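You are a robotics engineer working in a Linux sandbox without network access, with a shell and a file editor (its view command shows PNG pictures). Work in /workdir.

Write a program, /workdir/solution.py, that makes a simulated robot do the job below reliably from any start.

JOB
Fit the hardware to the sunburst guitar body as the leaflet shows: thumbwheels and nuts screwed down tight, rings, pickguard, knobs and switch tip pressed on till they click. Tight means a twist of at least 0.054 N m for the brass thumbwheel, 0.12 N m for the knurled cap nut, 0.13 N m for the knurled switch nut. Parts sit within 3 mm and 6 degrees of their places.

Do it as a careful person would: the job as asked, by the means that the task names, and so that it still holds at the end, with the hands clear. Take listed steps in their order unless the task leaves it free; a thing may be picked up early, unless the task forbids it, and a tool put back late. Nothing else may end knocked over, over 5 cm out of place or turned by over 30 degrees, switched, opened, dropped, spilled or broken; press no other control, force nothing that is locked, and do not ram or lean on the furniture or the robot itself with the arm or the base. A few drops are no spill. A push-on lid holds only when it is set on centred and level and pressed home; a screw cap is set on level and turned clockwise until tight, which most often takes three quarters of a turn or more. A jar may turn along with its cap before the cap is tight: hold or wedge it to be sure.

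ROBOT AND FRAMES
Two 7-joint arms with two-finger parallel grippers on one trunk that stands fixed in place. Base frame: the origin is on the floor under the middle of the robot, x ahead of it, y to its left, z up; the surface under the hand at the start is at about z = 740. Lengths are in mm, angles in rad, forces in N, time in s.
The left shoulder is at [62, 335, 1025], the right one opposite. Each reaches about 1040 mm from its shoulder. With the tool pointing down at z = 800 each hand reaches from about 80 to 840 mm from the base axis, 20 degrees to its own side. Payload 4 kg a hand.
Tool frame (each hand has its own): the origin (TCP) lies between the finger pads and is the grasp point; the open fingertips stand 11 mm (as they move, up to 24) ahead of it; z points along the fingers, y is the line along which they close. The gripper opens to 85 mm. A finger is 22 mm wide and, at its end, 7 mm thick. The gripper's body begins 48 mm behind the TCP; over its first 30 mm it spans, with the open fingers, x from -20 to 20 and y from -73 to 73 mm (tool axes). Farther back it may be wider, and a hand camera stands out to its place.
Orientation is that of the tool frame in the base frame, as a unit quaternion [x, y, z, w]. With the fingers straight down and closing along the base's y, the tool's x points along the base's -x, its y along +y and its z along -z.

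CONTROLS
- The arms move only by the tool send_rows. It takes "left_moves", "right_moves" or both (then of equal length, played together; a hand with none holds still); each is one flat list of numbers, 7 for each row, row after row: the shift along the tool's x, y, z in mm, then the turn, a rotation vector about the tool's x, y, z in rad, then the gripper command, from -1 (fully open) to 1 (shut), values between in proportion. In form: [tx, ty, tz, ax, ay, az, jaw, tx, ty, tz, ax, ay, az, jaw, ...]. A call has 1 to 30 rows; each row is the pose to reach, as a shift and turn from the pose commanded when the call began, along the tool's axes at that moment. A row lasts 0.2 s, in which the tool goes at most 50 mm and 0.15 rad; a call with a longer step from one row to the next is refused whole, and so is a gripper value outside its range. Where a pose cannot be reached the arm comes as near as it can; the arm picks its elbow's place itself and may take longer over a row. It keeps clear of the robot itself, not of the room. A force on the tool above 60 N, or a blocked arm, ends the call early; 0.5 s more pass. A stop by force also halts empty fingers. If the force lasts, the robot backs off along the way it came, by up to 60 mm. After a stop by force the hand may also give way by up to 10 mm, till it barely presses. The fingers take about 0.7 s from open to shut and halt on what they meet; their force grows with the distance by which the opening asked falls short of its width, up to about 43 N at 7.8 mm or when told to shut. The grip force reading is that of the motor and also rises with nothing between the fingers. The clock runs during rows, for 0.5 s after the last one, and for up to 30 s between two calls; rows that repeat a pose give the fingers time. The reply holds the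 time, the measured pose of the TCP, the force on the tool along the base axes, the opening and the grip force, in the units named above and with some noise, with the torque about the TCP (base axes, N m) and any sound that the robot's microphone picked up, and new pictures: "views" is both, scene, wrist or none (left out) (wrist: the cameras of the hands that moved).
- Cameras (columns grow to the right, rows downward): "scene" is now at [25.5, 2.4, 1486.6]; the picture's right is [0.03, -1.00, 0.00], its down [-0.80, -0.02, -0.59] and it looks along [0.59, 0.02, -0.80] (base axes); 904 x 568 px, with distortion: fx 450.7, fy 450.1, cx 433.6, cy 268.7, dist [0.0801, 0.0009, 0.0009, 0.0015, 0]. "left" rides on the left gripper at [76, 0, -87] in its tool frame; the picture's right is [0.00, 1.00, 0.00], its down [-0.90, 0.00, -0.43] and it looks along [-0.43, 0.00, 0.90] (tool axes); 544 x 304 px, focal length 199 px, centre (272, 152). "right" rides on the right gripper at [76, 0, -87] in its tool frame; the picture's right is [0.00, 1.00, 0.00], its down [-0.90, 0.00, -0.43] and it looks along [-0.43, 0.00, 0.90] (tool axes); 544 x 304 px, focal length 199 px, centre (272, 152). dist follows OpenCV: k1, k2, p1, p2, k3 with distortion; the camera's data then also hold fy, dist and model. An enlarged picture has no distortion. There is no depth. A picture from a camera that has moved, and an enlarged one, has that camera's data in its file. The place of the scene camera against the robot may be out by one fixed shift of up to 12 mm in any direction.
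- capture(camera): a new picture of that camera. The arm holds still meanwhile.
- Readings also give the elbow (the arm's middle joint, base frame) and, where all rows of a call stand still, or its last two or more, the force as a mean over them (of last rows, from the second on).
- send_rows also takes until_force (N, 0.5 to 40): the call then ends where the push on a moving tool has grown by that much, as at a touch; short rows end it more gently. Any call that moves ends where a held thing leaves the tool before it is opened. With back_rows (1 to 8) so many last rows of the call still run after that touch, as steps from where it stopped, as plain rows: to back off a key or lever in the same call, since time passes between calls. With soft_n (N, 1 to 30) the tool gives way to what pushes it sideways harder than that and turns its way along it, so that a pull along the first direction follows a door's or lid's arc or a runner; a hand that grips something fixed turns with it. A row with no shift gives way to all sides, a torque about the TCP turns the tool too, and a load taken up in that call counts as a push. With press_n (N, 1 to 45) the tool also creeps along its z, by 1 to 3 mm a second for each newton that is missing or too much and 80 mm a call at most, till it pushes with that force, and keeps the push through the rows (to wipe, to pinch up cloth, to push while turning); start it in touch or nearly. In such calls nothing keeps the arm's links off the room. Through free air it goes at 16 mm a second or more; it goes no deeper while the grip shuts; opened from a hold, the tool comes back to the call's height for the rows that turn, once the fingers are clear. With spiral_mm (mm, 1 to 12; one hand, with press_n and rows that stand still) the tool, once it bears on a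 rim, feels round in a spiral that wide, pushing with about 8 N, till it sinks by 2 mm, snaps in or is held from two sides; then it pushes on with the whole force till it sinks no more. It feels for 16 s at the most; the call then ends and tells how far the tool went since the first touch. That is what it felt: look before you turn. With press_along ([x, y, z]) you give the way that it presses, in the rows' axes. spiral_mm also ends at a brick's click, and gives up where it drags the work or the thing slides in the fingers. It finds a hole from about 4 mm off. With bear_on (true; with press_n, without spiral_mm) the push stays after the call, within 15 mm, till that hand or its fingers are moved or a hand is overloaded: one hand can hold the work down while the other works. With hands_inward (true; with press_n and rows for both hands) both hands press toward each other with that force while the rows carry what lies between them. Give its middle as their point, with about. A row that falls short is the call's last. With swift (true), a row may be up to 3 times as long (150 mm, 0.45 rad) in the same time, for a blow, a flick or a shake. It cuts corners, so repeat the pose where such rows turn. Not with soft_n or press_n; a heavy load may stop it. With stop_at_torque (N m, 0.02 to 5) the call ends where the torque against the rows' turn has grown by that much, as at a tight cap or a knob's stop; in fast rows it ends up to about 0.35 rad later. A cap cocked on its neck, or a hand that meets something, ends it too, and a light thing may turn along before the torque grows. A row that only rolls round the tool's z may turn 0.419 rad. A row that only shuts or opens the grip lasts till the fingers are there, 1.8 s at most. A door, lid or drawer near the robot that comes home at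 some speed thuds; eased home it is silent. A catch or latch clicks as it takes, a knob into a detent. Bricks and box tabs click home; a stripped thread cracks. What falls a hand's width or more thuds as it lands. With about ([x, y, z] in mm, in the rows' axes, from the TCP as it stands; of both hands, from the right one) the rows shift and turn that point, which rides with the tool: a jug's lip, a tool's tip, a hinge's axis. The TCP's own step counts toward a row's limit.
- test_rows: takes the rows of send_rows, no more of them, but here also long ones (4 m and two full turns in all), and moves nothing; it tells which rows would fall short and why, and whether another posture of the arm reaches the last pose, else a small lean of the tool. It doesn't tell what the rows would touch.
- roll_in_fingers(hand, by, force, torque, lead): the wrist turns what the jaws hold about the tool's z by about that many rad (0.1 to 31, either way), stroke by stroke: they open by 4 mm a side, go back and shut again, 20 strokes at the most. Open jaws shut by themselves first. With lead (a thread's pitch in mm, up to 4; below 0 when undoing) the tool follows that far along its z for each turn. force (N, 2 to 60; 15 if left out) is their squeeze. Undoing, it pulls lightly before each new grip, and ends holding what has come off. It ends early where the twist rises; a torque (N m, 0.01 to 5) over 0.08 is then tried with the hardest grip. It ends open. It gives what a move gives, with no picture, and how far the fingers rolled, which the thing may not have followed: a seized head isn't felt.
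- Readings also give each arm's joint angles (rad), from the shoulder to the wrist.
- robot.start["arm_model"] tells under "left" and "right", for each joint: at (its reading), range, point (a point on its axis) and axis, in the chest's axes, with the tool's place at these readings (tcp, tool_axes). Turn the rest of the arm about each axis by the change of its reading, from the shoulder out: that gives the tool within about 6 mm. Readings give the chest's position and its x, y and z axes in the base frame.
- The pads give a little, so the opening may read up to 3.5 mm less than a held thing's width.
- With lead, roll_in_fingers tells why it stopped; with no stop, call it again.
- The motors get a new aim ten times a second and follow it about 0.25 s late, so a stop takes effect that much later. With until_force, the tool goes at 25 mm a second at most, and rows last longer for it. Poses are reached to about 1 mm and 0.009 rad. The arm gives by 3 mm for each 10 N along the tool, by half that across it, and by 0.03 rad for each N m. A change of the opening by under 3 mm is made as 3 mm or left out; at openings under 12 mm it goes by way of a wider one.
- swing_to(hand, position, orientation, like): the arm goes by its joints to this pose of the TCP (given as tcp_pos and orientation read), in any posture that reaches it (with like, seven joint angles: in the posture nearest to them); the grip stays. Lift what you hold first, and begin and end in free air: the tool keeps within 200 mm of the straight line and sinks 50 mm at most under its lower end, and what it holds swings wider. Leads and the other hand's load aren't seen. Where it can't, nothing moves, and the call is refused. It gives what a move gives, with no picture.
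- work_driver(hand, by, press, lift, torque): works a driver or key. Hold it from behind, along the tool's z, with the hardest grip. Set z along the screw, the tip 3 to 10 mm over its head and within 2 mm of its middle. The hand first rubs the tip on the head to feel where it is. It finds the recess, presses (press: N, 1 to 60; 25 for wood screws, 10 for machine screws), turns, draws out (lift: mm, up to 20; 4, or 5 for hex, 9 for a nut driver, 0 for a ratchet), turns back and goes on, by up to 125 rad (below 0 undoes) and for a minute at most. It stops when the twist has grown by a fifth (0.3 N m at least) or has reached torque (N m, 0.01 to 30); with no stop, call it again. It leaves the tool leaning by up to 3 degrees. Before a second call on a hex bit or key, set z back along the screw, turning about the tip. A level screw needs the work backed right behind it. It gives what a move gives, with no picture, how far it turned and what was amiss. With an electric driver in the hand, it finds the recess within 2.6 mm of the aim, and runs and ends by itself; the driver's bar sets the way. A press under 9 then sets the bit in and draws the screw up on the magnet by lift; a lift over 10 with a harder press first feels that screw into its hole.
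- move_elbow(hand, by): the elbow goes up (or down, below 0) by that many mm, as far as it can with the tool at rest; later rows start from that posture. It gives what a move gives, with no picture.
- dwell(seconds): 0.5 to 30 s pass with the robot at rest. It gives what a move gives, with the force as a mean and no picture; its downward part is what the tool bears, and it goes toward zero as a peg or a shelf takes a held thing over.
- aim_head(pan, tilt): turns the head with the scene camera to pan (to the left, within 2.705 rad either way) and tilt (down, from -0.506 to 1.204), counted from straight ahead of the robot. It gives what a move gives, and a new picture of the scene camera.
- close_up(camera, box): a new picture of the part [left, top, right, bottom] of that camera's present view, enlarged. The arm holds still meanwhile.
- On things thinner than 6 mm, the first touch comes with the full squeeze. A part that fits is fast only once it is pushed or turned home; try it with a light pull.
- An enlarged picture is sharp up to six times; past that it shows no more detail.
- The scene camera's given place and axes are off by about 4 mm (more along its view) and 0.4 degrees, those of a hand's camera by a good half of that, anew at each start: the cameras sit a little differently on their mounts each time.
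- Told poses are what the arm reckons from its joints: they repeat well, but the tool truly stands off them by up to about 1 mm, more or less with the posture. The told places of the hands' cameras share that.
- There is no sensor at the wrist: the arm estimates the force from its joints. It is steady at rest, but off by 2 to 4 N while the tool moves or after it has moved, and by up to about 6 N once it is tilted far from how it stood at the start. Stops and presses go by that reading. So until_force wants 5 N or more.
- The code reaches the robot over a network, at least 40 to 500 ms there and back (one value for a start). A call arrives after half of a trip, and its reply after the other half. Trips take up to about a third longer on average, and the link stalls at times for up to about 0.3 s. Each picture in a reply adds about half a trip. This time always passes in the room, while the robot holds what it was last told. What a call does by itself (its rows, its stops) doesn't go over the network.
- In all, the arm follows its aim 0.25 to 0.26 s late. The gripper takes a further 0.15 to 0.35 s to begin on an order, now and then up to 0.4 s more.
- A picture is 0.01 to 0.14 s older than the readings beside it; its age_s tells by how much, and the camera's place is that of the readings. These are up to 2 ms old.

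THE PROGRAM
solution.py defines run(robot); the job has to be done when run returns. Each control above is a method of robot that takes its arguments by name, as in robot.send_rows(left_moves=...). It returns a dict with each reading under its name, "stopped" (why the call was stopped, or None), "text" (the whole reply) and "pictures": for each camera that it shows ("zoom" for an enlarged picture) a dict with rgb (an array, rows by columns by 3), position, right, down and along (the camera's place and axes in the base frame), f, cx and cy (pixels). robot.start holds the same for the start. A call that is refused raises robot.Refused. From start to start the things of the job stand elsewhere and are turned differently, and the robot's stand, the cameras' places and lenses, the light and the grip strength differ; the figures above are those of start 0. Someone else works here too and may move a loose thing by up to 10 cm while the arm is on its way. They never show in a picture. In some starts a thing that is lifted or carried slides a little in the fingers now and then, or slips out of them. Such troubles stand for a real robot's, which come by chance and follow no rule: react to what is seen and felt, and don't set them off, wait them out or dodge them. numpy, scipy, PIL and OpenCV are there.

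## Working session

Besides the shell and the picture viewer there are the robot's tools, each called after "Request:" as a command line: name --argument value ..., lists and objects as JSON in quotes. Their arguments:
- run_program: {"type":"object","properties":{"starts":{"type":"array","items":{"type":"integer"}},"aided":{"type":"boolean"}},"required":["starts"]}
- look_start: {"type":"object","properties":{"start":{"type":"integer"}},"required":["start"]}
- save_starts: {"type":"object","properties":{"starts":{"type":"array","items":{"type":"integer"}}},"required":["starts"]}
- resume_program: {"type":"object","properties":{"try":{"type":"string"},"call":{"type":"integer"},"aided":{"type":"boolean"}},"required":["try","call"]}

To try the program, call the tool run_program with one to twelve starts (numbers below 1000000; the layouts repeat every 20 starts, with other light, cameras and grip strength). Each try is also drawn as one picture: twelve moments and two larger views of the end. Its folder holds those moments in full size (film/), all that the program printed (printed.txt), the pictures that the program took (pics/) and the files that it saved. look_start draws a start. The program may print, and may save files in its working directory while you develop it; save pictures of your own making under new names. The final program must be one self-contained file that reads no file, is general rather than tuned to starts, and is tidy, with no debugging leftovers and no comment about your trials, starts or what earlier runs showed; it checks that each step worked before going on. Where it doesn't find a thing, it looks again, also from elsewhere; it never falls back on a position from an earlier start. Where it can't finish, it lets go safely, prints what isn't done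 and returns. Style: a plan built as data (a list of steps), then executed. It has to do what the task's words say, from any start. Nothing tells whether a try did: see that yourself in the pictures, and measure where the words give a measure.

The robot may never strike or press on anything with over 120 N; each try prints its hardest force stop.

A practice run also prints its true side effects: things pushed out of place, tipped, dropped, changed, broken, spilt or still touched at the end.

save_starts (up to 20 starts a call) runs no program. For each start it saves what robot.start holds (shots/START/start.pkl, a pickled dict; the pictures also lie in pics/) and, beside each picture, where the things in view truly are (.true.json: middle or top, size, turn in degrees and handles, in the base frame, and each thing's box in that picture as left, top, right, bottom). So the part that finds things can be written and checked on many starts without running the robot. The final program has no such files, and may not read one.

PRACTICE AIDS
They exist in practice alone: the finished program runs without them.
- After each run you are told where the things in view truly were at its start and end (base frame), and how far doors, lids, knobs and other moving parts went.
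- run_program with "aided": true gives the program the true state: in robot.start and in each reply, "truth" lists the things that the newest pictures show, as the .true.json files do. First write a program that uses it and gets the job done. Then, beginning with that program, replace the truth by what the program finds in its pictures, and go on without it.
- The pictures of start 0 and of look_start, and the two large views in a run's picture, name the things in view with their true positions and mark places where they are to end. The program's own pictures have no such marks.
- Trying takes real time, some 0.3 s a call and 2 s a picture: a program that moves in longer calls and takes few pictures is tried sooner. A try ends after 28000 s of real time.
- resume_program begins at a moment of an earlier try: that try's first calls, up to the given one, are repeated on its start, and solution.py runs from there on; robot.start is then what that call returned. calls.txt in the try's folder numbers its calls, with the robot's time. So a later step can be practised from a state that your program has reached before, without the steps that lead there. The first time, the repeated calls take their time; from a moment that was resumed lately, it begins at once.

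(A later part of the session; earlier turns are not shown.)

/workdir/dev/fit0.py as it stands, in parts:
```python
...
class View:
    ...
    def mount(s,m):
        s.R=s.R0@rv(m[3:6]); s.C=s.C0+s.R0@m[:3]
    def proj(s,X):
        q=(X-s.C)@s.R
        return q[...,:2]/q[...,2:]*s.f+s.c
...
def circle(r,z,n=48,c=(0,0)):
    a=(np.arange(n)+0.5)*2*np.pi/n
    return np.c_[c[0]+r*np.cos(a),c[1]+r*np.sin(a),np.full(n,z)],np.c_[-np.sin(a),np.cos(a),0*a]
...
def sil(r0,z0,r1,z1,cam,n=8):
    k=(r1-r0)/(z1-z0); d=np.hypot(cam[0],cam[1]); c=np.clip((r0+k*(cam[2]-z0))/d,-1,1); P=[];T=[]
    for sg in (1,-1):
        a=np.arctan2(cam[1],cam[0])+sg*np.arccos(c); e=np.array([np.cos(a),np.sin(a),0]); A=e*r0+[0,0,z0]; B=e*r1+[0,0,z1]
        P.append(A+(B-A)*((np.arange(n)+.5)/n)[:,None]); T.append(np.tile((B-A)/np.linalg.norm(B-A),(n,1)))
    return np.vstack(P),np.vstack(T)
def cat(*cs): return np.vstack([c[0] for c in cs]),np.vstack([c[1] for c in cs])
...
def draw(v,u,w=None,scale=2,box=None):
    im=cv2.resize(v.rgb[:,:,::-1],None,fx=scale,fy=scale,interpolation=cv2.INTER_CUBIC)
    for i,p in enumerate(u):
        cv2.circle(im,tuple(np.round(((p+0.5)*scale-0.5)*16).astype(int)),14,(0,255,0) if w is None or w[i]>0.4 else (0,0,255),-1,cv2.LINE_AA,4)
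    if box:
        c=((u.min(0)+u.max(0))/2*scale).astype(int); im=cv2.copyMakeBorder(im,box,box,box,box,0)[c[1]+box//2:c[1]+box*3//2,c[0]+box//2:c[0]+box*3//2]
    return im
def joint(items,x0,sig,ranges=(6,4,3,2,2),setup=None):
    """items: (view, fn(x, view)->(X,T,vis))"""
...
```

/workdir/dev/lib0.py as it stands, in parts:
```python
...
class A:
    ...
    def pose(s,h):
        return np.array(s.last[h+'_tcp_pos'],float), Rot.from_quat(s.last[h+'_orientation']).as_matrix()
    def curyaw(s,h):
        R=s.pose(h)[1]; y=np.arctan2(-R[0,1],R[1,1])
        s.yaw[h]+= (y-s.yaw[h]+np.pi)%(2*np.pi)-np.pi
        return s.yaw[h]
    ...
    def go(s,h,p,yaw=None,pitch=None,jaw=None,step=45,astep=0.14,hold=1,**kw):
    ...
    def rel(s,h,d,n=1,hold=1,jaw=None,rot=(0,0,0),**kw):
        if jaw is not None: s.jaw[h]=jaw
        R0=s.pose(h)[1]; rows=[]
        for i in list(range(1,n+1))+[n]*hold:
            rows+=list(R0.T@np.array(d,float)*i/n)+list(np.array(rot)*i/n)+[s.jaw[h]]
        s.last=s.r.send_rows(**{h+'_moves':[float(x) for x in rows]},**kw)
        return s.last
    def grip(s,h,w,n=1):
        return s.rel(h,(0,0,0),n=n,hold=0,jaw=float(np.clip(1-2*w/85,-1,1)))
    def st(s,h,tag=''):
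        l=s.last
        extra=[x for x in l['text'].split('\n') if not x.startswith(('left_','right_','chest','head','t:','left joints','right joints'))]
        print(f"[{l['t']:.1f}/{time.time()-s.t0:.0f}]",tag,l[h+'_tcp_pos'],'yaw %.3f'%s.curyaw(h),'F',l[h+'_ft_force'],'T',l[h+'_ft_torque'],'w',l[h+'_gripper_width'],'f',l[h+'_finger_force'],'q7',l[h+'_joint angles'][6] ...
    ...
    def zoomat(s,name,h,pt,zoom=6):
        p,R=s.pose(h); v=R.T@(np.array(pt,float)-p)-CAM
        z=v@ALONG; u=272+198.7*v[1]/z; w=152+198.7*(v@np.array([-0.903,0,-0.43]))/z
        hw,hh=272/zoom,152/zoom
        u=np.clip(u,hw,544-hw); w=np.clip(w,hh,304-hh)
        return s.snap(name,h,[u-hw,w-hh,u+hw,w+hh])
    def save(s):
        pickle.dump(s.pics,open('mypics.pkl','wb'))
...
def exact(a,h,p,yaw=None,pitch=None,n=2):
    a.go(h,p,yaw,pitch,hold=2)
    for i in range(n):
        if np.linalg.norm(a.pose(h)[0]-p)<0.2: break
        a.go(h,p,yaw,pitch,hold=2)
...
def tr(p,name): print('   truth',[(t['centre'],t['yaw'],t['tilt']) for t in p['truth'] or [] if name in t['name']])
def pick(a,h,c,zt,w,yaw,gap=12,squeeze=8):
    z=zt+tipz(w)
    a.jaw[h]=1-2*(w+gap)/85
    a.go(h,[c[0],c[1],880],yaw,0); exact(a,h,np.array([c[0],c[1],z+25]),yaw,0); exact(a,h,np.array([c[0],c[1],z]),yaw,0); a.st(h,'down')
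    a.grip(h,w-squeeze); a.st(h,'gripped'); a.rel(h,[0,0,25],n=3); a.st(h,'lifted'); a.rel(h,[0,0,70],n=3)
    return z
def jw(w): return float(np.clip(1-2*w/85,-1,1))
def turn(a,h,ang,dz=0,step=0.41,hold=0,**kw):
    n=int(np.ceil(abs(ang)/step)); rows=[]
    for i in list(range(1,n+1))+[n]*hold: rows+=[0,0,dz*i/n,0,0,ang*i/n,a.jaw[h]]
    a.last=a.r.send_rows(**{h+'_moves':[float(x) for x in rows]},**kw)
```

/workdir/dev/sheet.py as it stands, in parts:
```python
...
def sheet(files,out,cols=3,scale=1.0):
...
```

```bash
cd /workdir; cat > dev/last.sh <<'EOF'
#!/bin/bash
d=$(ls -d /workdir/runs/* | tail -1); echo $d; cut -c1-${1:-230} $d/printed.txt
EOF
chmod +x dev/last.sh; dev/last.sh
```

```text
/workdir/runs/007_start0
[32.2/0] start [514.8, 101.5, 817.2] yaw -0.501 F [-1.0, -1.6, 5.9] T [-0.02, -0.02, -0.16] w 17.6 f 25.8 q7 1.564 None []
[33.8/2] open [514.8, 101.5, 817.2] yaw -0.501 F [0.1, -0.2, 1.1] T [0.01, -0.06, -0.13] w 28.1 f 0.1 q7 1.564 None []
[38.7/9] back [515.3, 100.9, 816.8] yaw 0.403 F [-0.5, 1.2, -0.2] T [-0.09, -0.11, -0.09] w 28.1 f 0.0 q7 2.243 None []
   truth [([495.0, -320.0, 757.0], -90.0, 0), ([516.0, 101.0, 795.0], -96.0, 0)]
[40.1/12] grip [514.9, 101.0, 816.5] yaw 0.397 F [-0.6, 0.5, 0.0] T [-0.14, -0.09, -0.13] w 17.9 f 20.9 q7 2.232 None []
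[0.04, -0.14, -0.07, -0.02, -0.17, 0.02, -0.05, -0.08, -0.07, -0.14, -0.1, -0.17]
[57.2/54] back [514.7, 101.1, 815.2] yaw 0.403 F [-0.3, 1.0, 0.5] T [-0.28, 0.04, -0.07] w 28.1 f 0.0 q7 2.293 None []
   truth [([495.0, -320.0, 757.0], -90.0, 0), ([516.0, 101.0, 794.0], -16.0, 0)]
[58.6/57] grip [514.7, 100.8, 814.6] yaw 0.401 F [0.9, 0.5, 0.0] T [-0.15, 0.16, -0.11] w 18.7 f 25.1 q7 2.29 None []
[59.5/61] pre [514.7, 100.8, 814.9] yaw -0.102 F [0.0, 1.1, 1.3] T [-0.14, 0.08, -0.11] w 18.7 f 25.0 q7 1.932 None []
[60.5/63] turned [514.9, 100.9, 814.9] yaw -0.299 F [0.3, 0.6, 0.9] T [-0.2, 0.16, -0.04] w 18.7 f 25.1 q7 1.805 stopped in row 2 (right hand): the torque grew by the amount asked; the commanded pose is now the measured one ['stop
[62.8/66] back [515.2, 101.0, 815.1] yaw 0.405 F [0.0, -0.2, 0.9] T [-0.07, 0.08, 0.09] w 27.7 f 0.1 q7 2.311 None []
   truth [([495.0, -320.0, 757.0], -90.0, 0), ([516.0, 101.0, 794.0], -56.0, 0)]
[64.3/69] grip [514.8, 100.5, 814.8] yaw 0.401 F [0.2, 0.1, 0.3] T [-0.14, 0.13, 0.01] w 18.3 f 25.1 q7 2.307 None []
[69.8/86] turned [515.5, 100.7, 814.1] yaw 1.681 F [2.7, -1.5, -0.1] T [-0.07, -0.04, 0.03] w 17.6 f 22.4 q7 -1.672 None []
[76.0/94] back [515.2, 101.4, 814.5] yaw 0.403 F [-0.6, -0.2, 0.2] T [-0.07, 0.02, -0.08] w 28.1 f 0.1 q7 2.318 None []
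   truth [([495.0, -320.0, 757.0], -90.0, 0), ([516.0, 101.0, 794.0], 29.0, 0)]
[77.5/98] grip [514.9, 100.6, 814.3] yaw 0.401 F [0.5, 1.1, 0.3] T [-0.18, 0.17, 0.0] w 18.7 f 24.5 q7 2.316 None []
[82.4/110] turned [515.4, 100.9, 813.9] yaw 1.678 F [2.8, 0.0, -0.4] T [-0.16, 0.06, -0.08] w 18.7 f 24.7 q7 -1.744 None []
[88.5/118] back [515.4, 100.8, 813.5] yaw 0.411 F [-0.2, 0.2, 0.0] T [0.05, -0.12, -0.15] w 27.7 f 0.0 q7 2.358 None []
   truth [([495.0, -320.0, 757.0], -90.0, 0), ([516.0, 101.0, 793.0], 105.0, 0)]
```

```bash
cd /workdir; cat > dev/wheelz.py <<'EOF'
import sys; sys.path.insert(0,'/workdir/dev')
from fit0 import *; from sheet import sheet
P=pickle.load(open(sys.argv[1]+'/mypics.pkl','rb'))
m0=pickle.load(open('/tmp/mountR.pkl','rb')); ims=[]
for k,p in P.items():
    v=View(p); v.mount(m0)
    def g(x,v,vis=True):
        c=np.array([x[0],x[1],0]); a=cat(circle(8.96,x[2])); b=cat(circle(1.52,805.9,24),sil(2.5,799,2.5,804,v.C-c,12))
        X,T=cat(a,b); return X+c,T,np.ones(len(X),bool)
    best=None
    for z in (797,795.5,794,792.5,791):
        x,rms,obs=joint([(v,g)],[515.04,101.28,z],[1,1,3],(6,4,3,2))
        if best is None or obs[0][2].sum()/rms>best[0]: best=(obs[0][2].sum()/rms,x,rms,obs)
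    print(k,best[1],best[2],[(t['centre'],t['yaw']) for t in p['truth'] if 'thumb' in t['name'] and t['centre'][2]>770])
    ims.append((k,draw(v,v.proj(g(best[1],v)[0]),best[3][0][2],1,260)))
sheet(ims,'/tmp/s.png',6)
EOF
python3 dev/wheelz.py runs/007_start0
cat dev/lib0.py > solution.py; cat >> solution.py <<'EOF'
def run(robot):
    a=A(robot); h='right'; a.jaw[h]=jw(28); a.last=robot.dwell(seconds=0.5); a.st(h,'start')
    t=np.array([515.04,101.28,0])
    for i in range(7):
        a.grip(h,15); a.st(h,'grip')
        turn(a,h,5,0.8*5/6.283,stop_at_torque=0.15); a.st(h,'turned')
        y=a.curyaw(h); stop=a.last['stopped']; a.grip(h,28)
        turn(a,h,-((0.4-y)%6.283))
        tr(a.zoomat(f'w{i+1}',h,t+[0,0,795],6),'thumb')
        if stop: break
    a.save()
EOF
```

```text
w0 [514.76 101.19 796.84] 0.25688465727382415 [([516.0, 101.0, 795.0], -96.0)]
w1 [515.01 100.64 796.23] 0.33721528082598207 [([516.0, 101.0, 794.0], -16.0)]
w2 [514.77 101.45 796.15] 0.3316120201510006 [([516.0, 101.0, 794.0], -56.0)]
w3 [514.85 101.21 795.52] 0.22829477380820132 [([516.0, 101.0, 794.0], 29.0)]
w4 [514.68 101.21 794.88] 0.23415908933548069 [([516.0, 101.0, 793.0], 105.0)]
```

Request:
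resume_program --try "007_start0" --call 38 --aided true

```text
start 0: the program ran to its end; ended at 58 s after 6 calls; force stops 0; side effects: none; picture: runs/008_start0/film.png
truly, at the start (base frame, mm): chrome pickup middle [799.0, 328.0, 752.0], turned 19.0 degrees; chrome pickup middle [433.0, 298.0, 760.0], turned -8.0 degrees; saddle bridge middle [666.0, -414.0, 754.0], turned 66.0 degrees; tailpiece bar middle [645.0, -316.0, 754.0], turned 47.0 degrees; switch washer middle [555.0, -276.0, 756.0], turned -90.0 degrees; pickup ring middle [497.0, 506.0, 748.0], turned -125.0 degrees; pickup ring middle [416.0, 410.0, 752.0], turned 101.0 degrees; black pickguard middle [676.0, 372.0, 757.0], turned -90.0 degrees; brass thumbwheel middle [495.0, -321.0, 757.0], turned -90.0 degrees; knurled cap nut middle [614.0, -249.0, 754.0], turned -97.0 degrees; brass thumbwheel middle [495.0, -266.0, 757.0], turned -90.0 degrees; knurled cap nut middle [525.0, -489.0, 746.0], turned -45.0 degrees; gold volume knob middle [409.0, -470.0, 748.0], turned 134.0 degrees; gold volume knob middle [388.0, -313.0, 753.0], turned -102.0 degrees; black tone knob middle [659.0, -470.0, 748.0], turned -1.0 degrees; knurled switch nut middle [555.0, -331.0, 758.0], turned -90.0 degrees
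truly, at the end (base frame, mm): chrome pickup middle [799.0, 328.0, 752.0], turned 19.0 degrees; chrome pickup middle [433.0, 298.0, 760.0], turned -8.0 degrees; saddle bridge middle [666.0, -414.0, 754.0], turned 66.0 degrees; tailpiece bar middle [645.0, -316.0, 754.0], turned 47.0 degrees; switch washer middle [555.0, -275.0, 756.0], turned -90.0 degrees; pickup ring middle [497.0, 506.0, 748.0], turned -125.0 degrees; pickup ring middle [416.0, 410.0, 752.0], turned 101.0 degrees; black pickguard middle [676.0, 372.0, 757.0], turned -90.0 degrees; brass thumbwheel middle [495.0, -320.0, 757.0], turned -90.0 degrees; knurled cap nut middle [614.0, -249.0, 754.0], turned -97.0 degrees; brass thumbwheel middle [516.0, 101.0, 794.0], turned 13.0 degrees; gold volume knob middle [388.0, -313.0, 753.0], turned -102.0 degrees; knurled switch nut middle [555.0, -330.0, 758.0], turned -90.0 degrees; switch tip middle [739.0, -294.0, 749.0], turned -166.0 degrees; sunburst guitar body middle [552.0, 20.0, 777.0], turned -90.0 degrees; pickup parts board middle [560.0, 375.0, 748.0], turned -90.0 degrees
[49.4/2] start [515.4, 101.1, 816.0] yaw 2.935 F [2.9, 0.5, 1.9] T [0.03, -0.09, -0.07] w 17.6 f 19.9 q7 -0.431 None []
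[50.1/3] grip [515.4, 101.1, 816.0] yaw 2.935 F [2.9, 0.6, 1.9] T [0.02, -0.11, -0.07] w 17.6 f 19.9 q7 -0.431 None []
[52.5/8] turned [515.4, 101.1, 815.9] yaw 2.181 F [1.5, 1.0, 1.5] T [-0.21, -0.04, -0.01] w 17.6 f 19.7 q7 -1.152 stopped in row 3 (right hand): the torque grew by the amount asked; the commanded pose is now the measured one ['stopped in row 3 (right hand): the torque grew by the amount asked; the commanded pose is now the measured one']
   truth [([495.0, -320.0, 757.0], -90.0, 0), ([516.0, 101.0, 794.0], 13.0, 0)]
```

```bash
cd /workdir; python3 dev/wheelz.py $(ls -d runs/* | tail -1); head -5 $(ls -d runs/* | tail -1)/printed.txt | cut -c1-200
```

```text
w1 [514.54 100.86 796.29] 0.3709659548568321 [([516.0, 101.0, 794.0], 13.0)]
[49.4/2] start [515.4, 101.1, 816.0] yaw 2.935 F [2.9, 0.5, 1.9] T [0.03, -0.09, -0.07] w 17.6 f 19.9 q7 -0.431 None []
[50.1/3] grip [515.4, 101.1, 816.0] yaw 2.935 F [2.9, 0.6, 1.9] T [0.02, -0.11, -0.07] w 17.6 f 19.9 q7 -0.431 None []
[52.5/8] turned [515.4, 101.1, 815.9] yaw 2.181 F [1.5, 1.0, 1.5] T [-0.21, -0.04, -0.01] w 17.6 f 19.7 q7 -1.152 stopped in row 3 (right hand): the torque grew by the amount asked; the commanded pose
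   truth [([495.0, -320.0, 757.0], -90.0, 0), ([516.0, 101.0, 794.0], 13.0, 0)]
```

```bash
cd /workdir; tail -2 runs/007_start0/calls.txt; cat dev/lib0.py > solution.py; cat >> solution.py <<'EOF'
def run(robot):
    a=A(robot); h='right'; a.jaw[h]=jw(28); a.last=robot.dwell(seconds=0.5); a.st(h,'start')
    t=np.array([515.04,101.28,0])
    for i in range(6):
        exact(a,h,t+[0,0,max(794.88-0.637*i,791.5)-3.2+24.3],n=0)
        a.grip(h,16); a.st(h,'grip')
        turn(a,h,5,0.8*5/6.283); a.st(h,'turned')
        y=a.curyaw(h); a.grip(h,28)
        turn(a,h,-((0.4-y)%6.283))
        tr(a.zoomat(f'w{i+1}',h,t+[0,0,795],6),'thumb')
    a.save()
EOF
```

```text
59 88.5 s send_rows
60 88.6 s close_up
```

Request:
resume_program --try "007_start0" --call 60 --aided true

```text
start 0: the program ran to its end; ended at 173 s after 37 calls; force stops 0; side effects: none; picture: runs/009_start0/film.png
truly, at the start (base frame, mm): chrome pickup middle [799.0, 328.0, 752.0], turned 19.0 degrees; chrome pickup middle [433.0, 298.0, 760.0], turned -8.0 degrees; saddle bridge middle [666.0, -414.0, 754.0], turned 66.0 degrees; tailpiece bar middle [645.0, -316.0, 754.0], turned 47.0 degrees; switch washer middle [555.0, -276.0, 756.0], turned -90.0 degrees; pickup ring middle [497.0, 506.0, 748.0], turned -125.0 degrees; pickup ring middle [416.0, 410.0, 752.0], turned 101.0 degrees; black pickguard middle [676.0, 372.0, 757.0], turned -90.0 degrees; brass thumbwheel middle [495.0, -321.0, 757.0], turned -90.0 degrees; knurled cap nut middle [614.0, -249.0, 754.0], turned -97.0 degrees; brass thumbwheel middle [495.0, -266.0, 757.0], turned -90.0 degrees; knurled cap nut middle [525.0, -489.0, 746.0], turned -45.0 degrees; gold volume knob middle [409.0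, -470.0, 748.0], turned 134.0 degrees; gold volume knob middle [388.0, -313.0, 753.0], turned -102.0 degrees; black tone knob middle [659.0, -470.0, 748.0], turned -1.0 degrees; knurled switch nut middle [555.0, -331.0, 758.0], turned -90.0 degrees
truly, at the end (base frame, mm): chrome pickup middle [799.0, 328.0, 752.0], turned 19.0 degrees; chrome pickup middle [433.0, 298.0, 760.0], turned -8.0 degrees; tailpiece bar middle [645.0, -316.0, 754.0], turned 47.0 degrees; switch washer middle [555.0, -275.0, 756.0], turned -90.0 degrees; pickup ring middle [497.0, 506.0, 748.0], turned -125.0 degrees; pickup ring middle [416.0, 410.0, 752.0], turned 101.0 degrees; black pickguard middle [676.0, 372.0, 757.0], turned -90.0 degrees; brass thumbwheel middle [495.0, -320.0, 757.0], turned -90.0 degrees; knurled cap nut middle [614.0, -249.0, 754.0], turned -97.0 degrees; brass thumbwheel middle [516.0, 101.0, 790.0], turned -97.0 degrees; gold volume knob middle [388.0, -313.0, 753.0], turned -102.0 degrees; knurled switch nut middle [555.0, -330.0, 758.0], turned -90.0 degrees; switch tip middle [739.0, -294.0, 749.0], turned -166.0 degrees; sunburst guitar body middle [552.0, 20.0, 777.0], turned -90.0 degrees; pickup parts board middle [560.0, 375.0, 748.0], turned -90.0 degrees; guitar body leaflet middle [811.0, 47.0, 883.0], turned -90.0 degrees
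[89.8/1] start [515.1, 101.2, 813.8] yaw 0.405 F [-0.5, 0.7, 0.3] T [-0.05, -0.16, -0.12] w 27.7 f 0.1 q7 2.353 None []
[92.5/3] grip [515.2, 101.0, 815.8] yaw 0.405 F [0.0, 0.8, -0.1] T [-0.13, -0.14, -0.1] w 18.7 f 16.7 q7 2.353 None []
[97.4/11] turned [515.2, 101.3, 815.5] yaw 1.687 F [3.1, -0.7, -0.4] T [0.05, 0.27, 0.0] w 18.7 f 20.6 q7 -1.693 None []
   truth [([495.0, -320.0, 757.0], -90.0, 0), ([516.0, 101.0, 792.0], 177.0, 0)]
[105.9/20] grip [514.8, 101.0, 815.1] yaw 0.401 F [0.4, 0.0, 0.6] T [-0.08, 0.23, -0.21] w 17.6 f 16.2 q7 2.332 None []
[110.9/29] turned [515.3, 100.9, 814.7] yaw 1.684 F [3.6, -0.6, -0.8] T [0.17, 0.18, 0.01] w 17.6 f 20.7 q7 -1.688 None []
   truth [([495.0, -320.0, 757.0], -90.0, 0), ([516.0, 101.0, 792.0], -106.0, 0)]
[119.6/38] grip [514.2, 100.6, 814.5] yaw 0.399 F [-0.8, -2.0, -0.5] T [-0.26, 0.11, -0.19] w 18.7 f 16.3 q7 2.269 None []
[124.4/50] turned [515.4, 99.2, 814.2] yaw 1.678 F [2.7, -3.6, 0.3] T [-0.4, 0.32, -0.09] w 17.6 f 17.7 q7 -1.719 None []
   truth [([495.0, -320.0, 757.0], -90.0, 0), ([516.0, 101.0, 791.0], -16.0, 0)]
[133.7/61] grip [515.1, 100.9, 814.1] yaw 0.405 F [-0.5, 0.4, 0.3] T [-0.19, 0.03, -0.1] w 18.7 f 16.4 q7 2.344 None []
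[138.7/72] turned [515.2, 102.1, 813.8] yaw 1.682 F [3.7, 1.7, 0.3] T [0.14, 0.2, -0.14] w 17.6 f 17.4 q7 -1.735 None []
   truth [([495.0, -320.0, 757.0], -90.0, 0), ([516.0, 101.0, 790.0], 74.0, 0)]
[147.8/82] grip [514.9, 101.0, 813.8] yaw 0.405 F [-0.9, -2.3, 1.4] T [-0.09, 0.0, -0.07] w 18.7 f 20.7 q7 2.361 None []
[152.6/91] turned [515.4, 102.9, 816.1] yaw 1.687 F [-1.0, 1.1, 4.8] T [-0.13, -0.13, -0.01] w 12.9 f 0.0 q7 -1.682 None []
   truth [([495.0, -320.0, 757.0], -90.0, 0), ([516.0, 101.0, 790.0], -97.0, 0)]
[162.1/101] grip [515.2, 101.0, 812.8] yaw 0.401 F [-1.2, -2.4, -0.1] T [-0.19, -0.03, 0.04] w 18.3 f 20.3 q7 2.276 None []
[166.8/109] turned [514.9, 103.4, 812.8] yaw 1.690 F [2.6, 1.0, 1.2] T [-0.07, 0.24, -0.07] w 18.3 f 18.4 q7 -1.7 None []
   truth [([495.0, -320.0, 757.0], -90.0, 0), ([516.0, 101.0, 790.0], -97.0, 0)]
```

```bash
cd /workdir; python3 dev/wheelz.py $(ls -d runs/* | tail -1); cat $(ls -d runs/* | tail -1)/calls.txt | tail -37 | tr '\n' ';'
```

```text
w1 [514.54 101.23 794.24] 0.252365902244157 [([516.0, 101.0, 792.0], 177.0)]
w2 [514.5  101.24 793.62] 0.25182765206626356 [([516.0, 101.0, 792.0], -106.0)]
w3 [515.3  100.83 793.03] 0.22174167320160448 [([516.0, 101.0, 791.0], -16.0)]
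w4 [515.44 101.97 792.34] 0.3183363186058794 [([516.0, 101.0, 790.0], 74.0)]
w5 [514.94 101.24 792.04] 0.23959228685186745 [([516.0, 101.0, 790.0], -97.0)]
w6 [514.3  101.01 792.13] 0.34909573304257147 [([516.0, 101.0, 790.0], -97.0)]
61 89.8 s dwell;62 91.0 s send_rows;63 92.5 s send_rows;64 97.4 s send_rows;65 98.6 s send_rows;66 103.4 s send_rows;67 103.5 s close_up;68 104.8 s send_rows;69 105.9 s send_rows;70 110.9 s send_rows;71 112.1 s send_rows;72 116.9 s send_rows;73 116.9 s close_up;74 118.2 s send_rows;75 119.6 s send_rows;76 124.4 s send_rows;77 126.0 s send_rows;78 130.9 s send_rows;79 131.0 s close_up;80 132.3 s send_rows;81 133.7 s send_rows;82 138.7 s send_rows;83 139.8 s send_rows;84 144.9 s send_rows;85 145.0 s close_up;86 146.2 s send_rows;87 147.8 s send_rows;88 152.6 s send_rows;89 154.4 s send_rows;90 159.3 s send_rows;91 159.4 s close_up;92 160.7 s send_rows;93 162.1 s send_rows;94 166.8 s send_rows;95 168.0 s send_rows;96 172.8 s send_rows;97 172.9 s close_up;
```

```bash
cd /workdir; cat dev/lib0.py > solution.py; cat >> solution.py <<'EOF'
def run(robot):
    a=A(robot); h='right'; a.jaw[h]=jw(28); a.last=robot.dwell(seconds=0.5); a.st(h,'start')
    t=np.array([515.04,101.28,0])
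    for w in (16,0):
        exact(a,h,t+[0,0,787.8+24.3],0.2,0,n=1)
        a.grip(h,w); a.st(h,'grip')
        for tq in (0.2,0.3,0.4,0.55,0.8):
            turn(a,h,0.6,step=0.1,stop_at_torque=tq); a.st(h,f'turned {tq}')
            a.last=robot.dwell(seconds=0.5); print('      after',a.last[h+'_ft_torque'])
        a.grip(h,28)
        tr(a.zoomat(f'w{w}',h,t+[0,0,795],6),'thumb')
    exact(a,h,t+[0,0,787.8+24.3],0.2,0,n=1)
    for tq in (0.1,0.2):
        a.last=robot.roll_in_fingers(hand=h,by=5,force=20,torque=tq,lead=0.01); a.st(h,'roll')
    tr(a.zoomat(f'wend',h,t+[0,0,795],6),'thumb')
    a.save()
EOF
```

```text
(no output)
```

Request:
resume_program --try "009_start0" --call 97 --aided true

```text
start 0: the program ran to its end; ended at 243 s after 36 calls; force stops 0; side effects: none; picture: runs/010_start0/film.png
truly, at the start (base frame, mm): chrome pickup middle [799.0, 328.0, 752.0], turned 19.0 degrees; chrome pickup middle [433.0, 298.0, 760.0], turned -8.0 degrees; saddle bridge middle [666.0, -414.0, 754.0], turned 66.0 degrees; tailpiece bar middle [645.0, -316.0, 754.0], turned 47.0 degrees; switch washer middle [555.0, -276.0, 756.0], turned -90.0 degrees; pickup ring middle [497.0, 506.0, 748.0], turned -125.0 degrees; pickup ring middle [416.0, 410.0, 752.0], turned 101.0 degrees; black pickguard middle [676.0, 372.0, 757.0], turned -90.0 degrees; brass thumbwheel middle [495.0, -321.0, 757.0], turned -90.0 degrees; knurled cap nut middle [614.0, -249.0, 754.0], turned -97.0 degrees; brass thumbwheel middle [495.0, -266.0, 757.0], turned -90.0 degrees; knurled cap nut middle [525.0, -489.0, 746.0], turned -45.0 degrees; gold volume knob middle [409.0, -470.0, 748.0], turned 134.0 degrees; gold volume knob middle [388.0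, -313.0, 753.0], turned -102.0 degrees; black tone knob middle [659.0, -470.0, 748.0], turned -1.0 degrees; knurled switch nut middle [555.0, -331.0, 758.0], turned -90.0 degrees
truly, at the end (base frame, mm): chrome pickup middle [799.0, 328.0, 752.0], turned 19.0 degrees; chrome pickup middle [433.0, 298.0, 760.0], turned -8.0 degrees; tailpiece bar middle [645.0, -316.0, 754.0], turned 47.0 degrees; switch washer middle [555.0, -275.0, 756.0], turned -90.0 degrees; pickup ring middle [497.0, 506.0, 748.0], turned -125.0 degrees; pickup ring middle [416.0, 410.0, 752.0], turned 101.0 degrees; black pickguard middle [676.0, 372.0, 757.0], turned -90.0 degrees; brass thumbwheel middle [495.0, -320.0, 757.0], turned -90.0 degrees; knurled cap nut middle [614.0, -249.0, 754.0], turned -97.0 degrees; brass thumbwheel middle [516.0, 101.0, 790.0], turned -96.0 degrees; gold volume knob middle [388.0, -313.0, 753.0], turned -102.0 degrees; knurled switch nut middle [555.0, -330.0, 758.0], turned -90.0 degrees; switch tip middle [739.0, -294.0, 749.0], turned -166.0 degrees; sunburst guitar body middle [552.0, 20.0, 777.0], turned -90.0 degrees; pickup parts board middle [560.0, 375.0, 748.0], turned -90.0 degrees; guitar body leaflet middle [811.0, 47.0, 883.0], turned -90.0 degrees
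1.5/29] turned 0.8 [515.3, 101.3, 811.5] yaw -2.471 F [1.5, 0.4, 0.7] T [-0.13, 0.24, -0.12] w 18.7 f 21.5 q7 -0.353 None []
      after [-0.11, 0.22, -0.17]
   truth [([495.0, -320.0, 757.0], -90.0, 0), ([516.0, 101.0, 790.0], -97.0, 0)]
[201.3/42] grip [515.3, 100.8, 812.6] yaw 0.202 F [0.6, -1.2, 0.0] T [-0.11, 0.18, 0.1] w 17.9 f 42.9 q7 2.11 None []
[202.2/44] turned 0.2 [515.2, 100.8, 812.6] yaw 0.192 F [-0.4, 1.2, -1.1] T [-0.21, 0.12, 0.05] w 17.9 f 42.4 q7 2.101 stopped in row 2 (right hand): the torque grew by the amount asked; the commanded pose is now the measured one ['stopped in row 2 (right hand): the torque grew by the amount asked; the commanded pose is now the measured one']
      after [-0.11, 0.1, 0.11]
[204.2/48] turned 0.3 [515.2, 100.8, 812.5] yaw 0.138 F [0.0, -0.6, 0.3] T [-0.14, 0.26, -0.2] w 18.3 f 42.9 q7 2.053 stopped in row 2 (right hand): the torque grew by the amount asked; the commanded pose is now the measured one ['stopped in row 2 (right hand): the torque grew by the amount asked; the commanded pose is now the measured one']
      after [-0.13, 0.27, -0.2]
[206.3/51] turned 0.4 [515.0, 100.8, 812.5] yaw 0.080 F [-0.4, -0.2, 0.1] T [0.01, 0.05, -0.14] w 18.3 f 42.7 q7 2.0 stopped in row 3 (right hand): the torque grew by the amount asked; the commanded pose is now the measured one ['stopped in row 3 (right hand): the torque grew by the amount asked; the commanded pose is now the measured one']
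      after [-0.03, 0.06, -0.16]
[209.6/56] turned 0.55 [515.2, 100.8, 812.5] yaw -0.512 F [0.3, 0.5, 0.8] T [-0.15, 0.09, 0.19] w 17.6 f 42.6 q7 1.452 None []
      after [-0.17, 0.08, 0.16]
[212.9/62] turned 0.8 [515.3, 100.8, 812.4] yaw -1.117 F [0.2, -0.1, -0.7] T [-0.07, 0.02, -0.03] w 18.3 f 42.7 q7 0.89 None []
      after [-0.04, 0.03, -0.05]
   truth [([495.0, -320.0, 757.0], -90.0, 0), ([516.0, 101.0, 790.0], -97.0, 0)]
[231.3/88] roll [514.4, 100.6, 812.1] yaw 0.224 F [-0.2, -0.6, 0.8] T [0.08, -0.12, -0.13] w 27.7 f 0.1 q7 2.136 the twist at the wrist rose to the torque asked for ['fingers rolled: 0.0', 'strokes: 2', 'stopped: the twist at the wrist rose to the torque asked for']
[242.9/106] roll [514.1, 100.7, 812.1] yaw 0.233 F [0.7, 0.7, 0.2] T [-0.25, 0.02, -0.04] w 27.7 f 0.1 q7 2.149 the twist at the wrist rose to the torque asked for ['fingers rolled: 0.0', 'strokes: 2', 'stopped: the twist at the wrist rose to the torque asked for']
   truth [([495.0, -320.0, 757.0], -90.0, 0), ([516.0, 101.0, 790.0], -96.0, 0)]
```

```bash
cd /workdir; dev/last.sh 170 | head -16
```

```text
/workdir/runs/010_start0
[174.0/1] start [514.5, 102.2, 812.1] yaw 0.394 F [-0.2, 0.7, 0.6] T [-0.22, 0.14, -0.08] w 28.5 f 0.1 q7 2.281 None []
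[178.0/6] grip [515.5, 101.1, 812.0] yaw 0.200 F [0.4, -0.5, 1.3] T [-0.1, -0.02, -0.02] w 17.9 f 20.3 q7 2.094 None []
[179.7/9] turned 0.2 [515.6, 101.1, 811.9] yaw -0.072 F [-0.6, 0.7, 0.1] T [-0.23, -0.1, 0.05] w 18.7 f 21.6 q7 1.843 stopped in row 4 (right hand): the torque grew by th
      after [-0.23, -0.12, 0.07]
[182.9/14] turned 0.3 [515.3, 101.2, 811.8] yaw -0.664 F [0.0, 0.7, 0.0] T [0.0, 0.03, 0.06] w 18.3 f 19.8 q7 1.297 None []
      after [0.03, 0.02, 0.05]
[185.8/19] turned 0.4 [515.4, 101.0, 811.7] yaw -1.273 F [-0.3, -0.9, 0.6] T [-0.07, -0.08, -0.04] w 17.6 f 17.4 q7 0.733 None []
      after [-0.08, -0.09, -0.09]
[188.6/24] turned 0.55 [515.4, 101.3, 811.5] yaw -1.875 F [0.8, 0.2, 0.3] T [-0.14, 0.13, -0.17] w 18.3 f 20.5 q7 0.192 None []
      after [-0.15, 0.13, -0.22]
[191.5/29] turned 0.8 [515.3, 101.3, 811.5] yaw -2.471 F [1.5, 0.4, 0.7] T [-0.13, 0.24, -0.12] w 18.7 f 21.5 q7 -0.353 None []
      after [-0.11, 0.22, -0.17]
   truth [([495.0, -320.0, 757.0], -90.0, 0), ([516.0, 101.0, 790.0], -97.0, 0)]
[201.3/42] grip [515.3, 100.8, 812.6] yaw 0.202 F [0.6, -1.2, 0.0] T [-0.11, 0.18, 0.1] w 17.9 f 42.9 q7 2.11 None []
[202.2/44] turned 0.2 [515.2, 100.8, 812.6] yaw 0.192 F [-0.4, 1.2, -1.1] T [-0.21, 0.12, 0.05] w 17.9 f 42.4 q7 2.101 stopped in row 2 (right hand): the torque grew by t
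```

```bash
cd /workdir; cat >> dev/lib0.py <<'EOF'
def insert(a,h,name,t,top,off,yaw,depth,press,zoom=4):
    t=np.array([t[0],t[1],0.])
    a.go(h,t+[0,0,875],yaw); exact(a,h,t+[0,0,top+off+12],yaw,0); a.st(h,'hover '+name)
    tr(a.zoomat(name+'_hover',h,t+[0,0,top+8],zoom),name)
    exact(a,h,t+[0,0,top+off+2],yaw,0,n=1)
    a.rel(h,[0,0,-depth-2],n=int(min(28,depth)),until_force=7); a.last['stopped']=bool(a.last['stopped']); a.last['text']=a.last['text'].split('stopped')[0]; a.st(h,'touch'); print('   bottom at %.1f'%(a.pose(h)[0][2]-off))
    for p in press:
        a.rel(h,[0,0,0],n=6,press_n=p); a.st(h,f'press {p}'); print('   bottom at %.1f'%(a.pose(h)[0][2]-off))
def done(a,h,name,t,w,z,zoom=4):
    a.grip(h,w+9); a.rel(h,[0,0,35],n=3); tr(a.zoomat(name+'_done',h,np.r_[t,z],zoom),name)
def strokes(a,h,name,t,w,n,pitch):
    a.grip(h,w+9); turn(a,h,-(0.3-a.curyaw(h)))
    for i in range(n):
        a.grip(h,0); turn(a,h,4.5,pitch*4.5/6.283,step=0.44,swift=True,stop_at_torque=0.28); a.st(h,'turned'); stop=a.last['stopped']
        y=a.curyaw(h); a.grip(h,w+9); turn(a,h,-((0.3-y)%6.283),step=0.44,swift=True)
        tr(a.zoomat(f'{name}_{i}',h,np.r_[t,800],6),name)
        if stop: break
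EOF
cat dev/lib0.py > solution.py; cat >> solution.py <<'EOF'
def run(robot):
    a=A(robot); h='right'
    a.go('left',[400,450,1000],0.6)
    z=pick(a,h,[643.86,-316.07],750,19,-0.75); t=[552.04,151.35]
    insert(a,h,'tail',t,806,z-748,0,22,[10],2); done(a,h,'tail',t,19,798,2)
    z=pick(a,h,[612.89,-249.19],750,16,-0.5); t=[510.91,151.22]
    insert(a,h,'cap',t,806,z-748,-0.5,10,[6]); strokes(a,h,'cap',t,16,9,1.0); done(a,h,'cap',t,16,805)
    z=pick(a,h,[408.33,-469.06],744,25,-1.0); t=[454.16,65.15]
    insert(a,h,'gold',t,798,z-740,-0.5,14,[10,18,28]); done(a,h,'gold',t,25,798)
    z=pick(a,h,[553.78,-275.15],754,34,-1.57); t=[638.1,-114.51]
    insert(a,h,'washer',t,811,z-755,-0.5,24,[]); done(a,h,'washer',t,34,790)
    z=pick(a,h,[554,-330.14],756.2,19,-1.57)
    insert(a,h,'switch nut',t,811,z-755,-0.5,26,[6]); strokes(a,h,'switch nut',t,19,9,0.8); done(a,h,'switch nut',t,19,795)
    z=pick(a,h,[738.22,-293.34],747,12,-0.5)
    insert(a,h,'tip',t,811,z-740,-0.5,14,[10,16,24]); done(a,h,'tip',t,12,810)
    a.save()
EOF
```

```text
(no output)
```

Request:
run_program --starts '[0]' --aided true

```text
start 0: the program ran to its end; ended at 322 s after 192 calls; force stops 0; side effects: none; picture: runs/011_start0/film.png
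truly, at the start (base frame, mm): chrome pickup middle [799.0, 328.0, 752.0], turned 19.0 degrees; chrome pickup middle [433.0, 298.0, 760.0], turned -8.0 degrees; saddle bridge middle [666.0, -414.0, 754.0], turned 66.0 degrees; tailpiece bar middle [645.0, -316.0, 754.0], turned 47.0 degrees; switch washer middle [555.0, -276.0, 756.0], turned -90.0 degrees; pickup ring middle [497.0, 506.0, 748.0], turned -125.0 degrees; pickup ring middle [416.0, 410.0, 752.0], turned 101.0 degrees; black pickguard middle [676.0, 372.0, 757.0], turned -90.0 degrees; brass thumbwheel middle [495.0, -321.0, 757.0], turned -90.0 degrees; knurled cap nut middle [614.0, -249.0, 754.0], turned -97.0 degrees; brass thumbwheel middle [495.0, -266.0, 757.0], turned -90.0 degrees; knurled cap nut middle [525.0, -489.0, 746.0], turned -45.0 degrees; gold volume knob middle [409.0, -470.0, 748.0], turned 134.0 degrees; gold volume knob middle [388.0, -313.0, 753.0], turned -102.0 degrees; black tone knob middle [659.0, -470.0, 748.0], turned -1.0 degrees; knurled switch nut middle [555.0, -331.0, 758.0], turned -90.0 degrees
truly, at the end (base frame, mm): chrome pickup middle [799.0, 328.0, 752.0], turned 19.0 degrees; chrome pickup middle [433.0, 298.0, 760.0], turned -8.0 degrees; saddle bridge middle [664.0, -424.0, 747.0], turned 84.0 degrees; tailpiece bar middle [553.0, 152.0, 793.0], turned 90.0 degrees; switch washer middle [638.0, -114.0, 786.0], turned 22.0 degrees; pickup ring middle [497.0, 506.0, 748.0], turned -125.0 degrees; pickup ring middle [416.0, 410.0, 752.0], turned 101.0 degrees; black pickguard middle [676.0, 372.0, 757.0], turned -90.0 degrees; brass thumbwheel middle [495.0, -320.0, 757.0], turned -90.0 degrees; knurled cap nut middle [512.0, 151.0, 811.0], turned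 -168.0 degrees; brass thumbwheel middle [495.0, -265.0, 757.0], turned -90.0 degrees; knurled cap nut middle [525.0, -489.0, 746.0], turned -45.0 degrees; gold volume knob middle [455.0, 65.0, 795.0], turned 173.0 degrees; gold volume knob middle [388.0, -313.0, 753.0], turned -103.0 degrees; black tone knob middle [659.0, -470.0, 748.0], turned -1.0 degrees; knurled switch nut middle [639.0, -115.0, 790.0], turned -75.0 degrees
23.0, 0)]
[242.7/358] turned [638.8, -114.9, 812.2] yaw 2.077 F [2.4, -2.1, -0.2] T [-0.02, 0.11, -0.07] w 18.3 f 42.8 q7 -0.944 None []
   truth [([639.0, -115.0, 792.0], -135.0, 0)]
[253.9/384] turned [638.4, -114.4, 811.7] yaw 2.087 F [0.9, -0.5, -0.2] T [0.0, 0.12, -0.04] w 18.7 f 43.1 q7 -0.935 None []
   truth [([639.0, -115.0, 791.0], -33.0, 0)]
[265.2/412] turned [638.8, -115.0, 811.6] yaw 2.085 F [2.5, -0.1, 1.1] T [-0.08, 0.03, -0.1] w 18.3 f 43.0 q7 -0.927 None []
   truth [([639.0, -115.0, 790.0], 72.0, 0)]
[275.6/439] turned [638.5, -114.6, 811.1] yaw 4.148 F [0.9, 0.7, 0.2] T [0.05, 0.18, -0.31] w 18.3 f 42.9 q7 0.721 stopped in row 7 (right hand): the torque grew by the amount asked; the commanded pose is now the measured one ['stopped in row 7 (right hand): the torque grew by the amount asked; the commanded pose is now the measured one']
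   truth [([639.0, -115.0, 790.0], -75.0, 0)]
   truth [([639.0, -115.0, 790.0], -75.0, 0)]
[300.1/473] down [732.4, -286.1, 850.8] yaw -0.287 F [0.8, -0.1, 1.2] T [0.01, 0.13, 0.01] w 24.6 f 0.1 q7 -3.054 None ['right hand out of reach, approached as far as the arm can: row 1 (row 1: joint 7 at its end (1 is at the shoulder); short by 38.0 mm and 0.105 rad)']
[301.2/474] gripped [732.8, -286.0, 851.1] yaw -0.287 F [0.7, 0.0, 0.9] T [0.01, 0.12, -0.01] w 4.7 f 0.1 q7 -3.058 None []
[302.2/475] lifted [732.3, -284.7, 861.7] yaw -0.287 F [1.0, -0.6, -1.1] T [0.02, 0.1, -0.11] w 4.7 f 0.1 q7 -3.063 None ['right hand out of reach, approached as far as the arm can: row 2 (row 2: joint 7 at its end (1 is at the shoulder); short by 7.0 mm and 0.0 rad)']
[306.2/480] hover tip [709.4, -242.5, 870.5] yaw -0.291 F [-0.2, -0.6, -0.1] T [0.09, 0.0, -0.12] w 4.7 f 0.0 q7 -3.06 None ['right hand out of reach, approached as far as the arm can: row 1 (row 1: joint 7 at its end (1 is at the shoulder); short by 31.0 mm and 0.052 rad)']
   truth []
[311.5/486] touch [703.7, -232.3, 851.7] yaw -0.293 F [0.5, 1.0, 0.5] T [-0.06, 0.21, -0.08] w 4.7 f 0.1 q7 -3.051 False []
   bottom at 820.2
[313.5/488] press 10 [703.7, -233.1, 829.4] yaw -0.293 F [0.1, 0.3, 1.4] T [-0.03, 0.12, -0.1] w 4.7 f 0.0 q7 -3.039 None []
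   bottom at 797.9
[315.5/491] press 16 [704.0, -232.9, 798.8] yaw -0.293 F [0.1, -0.2, 1.2] T [0.05, 0.12, 0.0] w 4.7 f 0.1 q7 -3.028 None []
   bottom at 767.3
[318.3/496] press 24 [705.6, -234.1, 772.3] yaw -0.297 F [-4.3, -0.4, 19.4] T [-0.23, 0.32, 0.01] w 0.0 f 0.1 q7 -3.026 None []
   bottom at 740.8
   truth []
```

```bash
cd /workdir; dev/last.sh 260 | grep -v lifted | grep -v ' down ' | sed -e 's/T \[[^]]*\]//' -e 's/; the commanded pose[^]]*//g'
```

```text
/workdir/runs/011_start0
[13.2/15] gripped [644.1, -316.0, 774.6] yaw -0.754 F [-0.9, 0.4, 1.3]  w 18.7 f 30.7 q7 1.965 None []
[22.7/29] hover tail [552.2, 150.7, 844.6] yaw 0.000 F [-0.2, -0.6, 0.1]  w 18.7 f 30.8 q7 2.154 None []
   truth [([553.0, 151.0, 824.0], 90.0, 0)]
[30.4/40] touch [552.5, 151.4, 813.8] yaw -0.002 F [-0.6, -0.4, 2.2]  w 18.7 f 30.7 q7 2.142 True ['']
   bottom at 787.4
[32.4/44] press 10 [552.9, 151.8, 813.7] yaw -0.000 F [-3.5, -3.5, 9.6]  w 18.7 f 31.1 q7 2.143 None []
   bottom at 787.3
   truth [([553.0, 152.0, 793.0], 90.0, 0)]
[46.8/58] gripped [612.4, -249.5, 774.5] yaw -0.505 F [-0.6, -0.7, -0.3]  w 15.2 f 31.1 q7 2.046 None []
[56.2/72] hover cap [510.7, 151.2, 844.4] yaw -0.497 F [0.0, -0.1, 0.0]  w 15.2 f 31.0 q7 1.592 None []
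   truth [([511.0, 152.0, 824.0], -97.0, 1), ([525.0, -489.0, 746.0], -45.0, 0)]
[60.8/80] touch [511.2, 151.3, 831.5] yaw -0.505 F [0.1, 0.8, 1.5]  w 15.2 f 30.6 q7 1.58 True ['']
   bottom at 805.1
[62.7/84] press 6 [511.2, 151.3, 831.5] yaw -0.505 F [-1.4, -0.9, 6.9]  w 15.2 f 30.7 q7 1.58 None []
   bottom at 805.1
[68.8/93] turned [511.3, 151.1, 828.0] yaw -0.951 F [0.6, 0.3, -0.4]  w 15.2 f 42.4 q7 1.258 stopped in row 4 (right hand): the torque grew by the amount asked
   truth [([512.0, 151.0, 811.0], -168.0, 0), ([525.0, -489.0, 746.0], -45.0, 0)]
   truth [([512.0, 151.0, 811.0], -168.0, 0), ([525.0, -489.0, 746.0], -45.0, 0)]
[86.5/112] gripped [407.9, -469.5, 768.3] yaw -1.006 F [-0.1, 0.4, 0.8]  w 24.6 f 33.1 q7 1.527 None []
[96.2/125] hover gold [453.8, 65.7, 838.0] yaw -0.499 F [0.4, 0.8, -0.1]  w 24.6 f 33.4 q7 1.279 None []
   truth [([455.0, 66.0, 817.0], 164.0, 1), ([388.0, -313.0, 753.0], -102.0, 32)]
[102.3/132] touch [454.3, 65.1, 816.6] yaw -0.504 F [-0.8, 0.6, 0.6]  w 24.6 f 33.8 q7 1.246 True ['']
   bottom at 788.5
[104.3/136] press 10 [454.3, 65.4, 816.5] yaw -0.504 F [-2.8, -1.8, 10.0]  w 24.6 f 34.1 q7 1.244 None []
   bottom at 788.4
[106.2/138] press 18 [453.9, 65.2, 814.8] yaw -0.505 F [-3.9, -3.7, 17.5]  w 24.2 f 33.3 q7 1.241 None ['heard: snap']
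   bottom at 786.7
[108.2/141] press 28 [454.2, 65.0, 810.8] yaw -0.507 F [-5.5, -7.0, 27.0]  w 23.0 f 25.5 q7 1.234 None []
   bottom at 782.7
   truth [([455.0, 65.0, 795.0], 173.0, 0), ([388.0, -313.0, 753.0], -102.0, 32)]
[122.4/154] gripped [553.7, -275.2, 777.1] yaw -1.568 F [0.5, -0.1, 0.5]  w 33.9 f 37.9 q7 0.85 None []
[131.1/167] hover washer [638.1, -114.0, 846.0] yaw -0.495 F [0.3, -0.3, -1.0]  w 33.9 f 37.2 q7 1.824 None []
   truth [([639.0, -114.0, 825.0], -29.0, 1)]
[139.2/181] touch [638.9, -114.6, 809.0] yaw -0.497 F [0.4, -0.1, 1.7]  w 33.9 f 37.8 q7 1.798 False []
   bottom at 786.7
   truth [([640.0, -115.0, 786.0], -29.0, 0)]
[153.2/199] gripped [553.7, -330.0, 781.3] yaw -1.568 F [-0.2, 0.1, 0.4]  w 18.7 f 35.3 q7 0.949 None []
[161.8/212] hover switch nut [638.5, -114.2, 849.0] yaw -0.505 F [1.0, -0.7, 0.0]  w 18.7 f 34.4 q7 1.808 None []
   truth [([640.0, -115.0, 826.0], -29.0, 0)]
[169.5/225] touch [638.0, -114.3, 819.3] yaw -0.504 F [0.4, 1.3, 1.0]  w 18.7 f 35.0 q7 1.792 True ['']
   bottom at 793.7
[171.5/229] press 6 [638.0, -114.3, 819.3] yaw -0.504 F [-1.0, 0.4, 5.5]  w 18.7 f 34.2 q7 1.792 None []
   bottom at 793.7
[182.7/250] turned [638.6, -114.7, 815.5] yaw 2.083 F [2.7, 0.2, 1.0]  w 18.3 f 42.9 q7 -0.911 None []
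   truth [([639.0, -115.0, 795.0], 73.0, 0)]
[194.5/266] turned [638.6, -114.6, 814.6] yaw 2.078 F [2.8, 0.5, 0.8]  w 18.7 f 42.8 q7 -0.906 None []
   truth [([639.0, -115.0, 794.0], 175.0, 0)]
[207.8/287] turned [638.8, -115.0, 814.2] yaw 2.083 F [3.4, -1.7, 0.7]  w 18.7 f 42.7 q7 -0.897 None []
   truth [([639.0, -115.0, 794.0], -80.0, 0)]
[218.9/305] turned [638.8, -115.0, 814.1] yaw 2.080 F [1.6, -0.7, 2.6]  w 18.7 f 42.9 q7 -0.901 None []
   truth [([639.0, -115.0, 793.0], 20.0, 0)]
[230.2/329] turned [638.8, -114.7, 813.1] yaw 2.092 F [3.5, -0.2, 1.2]  w 18.7 f 42.6 q7 -0.887 None []
   truth [([639.0, -115.0, 792.0], 123.0, 0)]
[242.7/358] turned [638.8, -114.9, 812.2] yaw 2.077 F [2.4, -2.1, -0.2]  w 18.3 f 42.8 q7 -0.944 None []
   truth [([639.0, -115.0, 792.0], -135.0, 0)]
[253.9/384] turned [638.4, -114.4, 811.7] yaw 2.087 F [0.9, -0.5, -0.2]  w 18.7 f 43.1 q7 -0.935 None []
   truth [([639.0, -115.0, 791.0], -33.0, 0)]
[265.2/412] turned [638.8, -115.0, 811.6] yaw 2.085 F [2.5, -0.1, 1.1]  w 18.3 f 43.0 q7 -0.927 None []
   truth [([639.0, -115.0, 790.0], 72.0, 0)]
[275.6/439] turned [638.5, -114.6, 811.1] yaw 4.148 F [0.9, 0.7, 0.2]  w 18.3 f 42.9 q7 0.721 stopped in row 7 (right hand): the torque grew by the amount asked
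   truth [([639.0, -115.0, 790.0], -75.0, 0)]
   truth [([639.0, -115.0, 790.0], -75.0, 0)]
[301.2/474] gripped [732.8, -286.0, 851.1] yaw -0.287 F [0.7, 0.0, 0.9]  w 4.7 f 0.1 q7 -3.058 None []
[306.2/480] hover tip [709.4, -242.5, 870.5] yaw -0.291 F [-0.2, -0.6, -0.1]  w 4.7 f 0.0 q7 -3.06 None ['right hand out of reach, approached as far as the arm can: row 1 (row 1: joint 7 at its end (1 is at the shoulder); short by 31.0 mm a
   truth []
[311.5/486] touch [703.7, -232.3, 851.7] yaw -0.293 F [0.5, 1.0, 0.5]  w 4.7 f 0.1 q7 -3.051 False []
   bottom at 820.2
[313.5/488] press 10 [703.7, -233.1, 829.4] yaw -0.293 F [0.1, 0.3, 1.4]  w 4.7 f 0.0 q7 -3.039 None []
   bottom at 797.9
[315.5/491] press 16 [704.0, -232.9, 798.8] yaw -0.293 F [0.1, -0.2, 1.2]  w 4.7 f 0.1 q7 -3.028 None []
   bottom at 767.3
[318.3/496] press 24 [705.6, -234.1, 772.3] yaw -0.297 F [-4.3, -0.4, 19.4]  w 0.0 f 0.1 q7 -3.026 None []
   bottom at 740.8
   truth []
```

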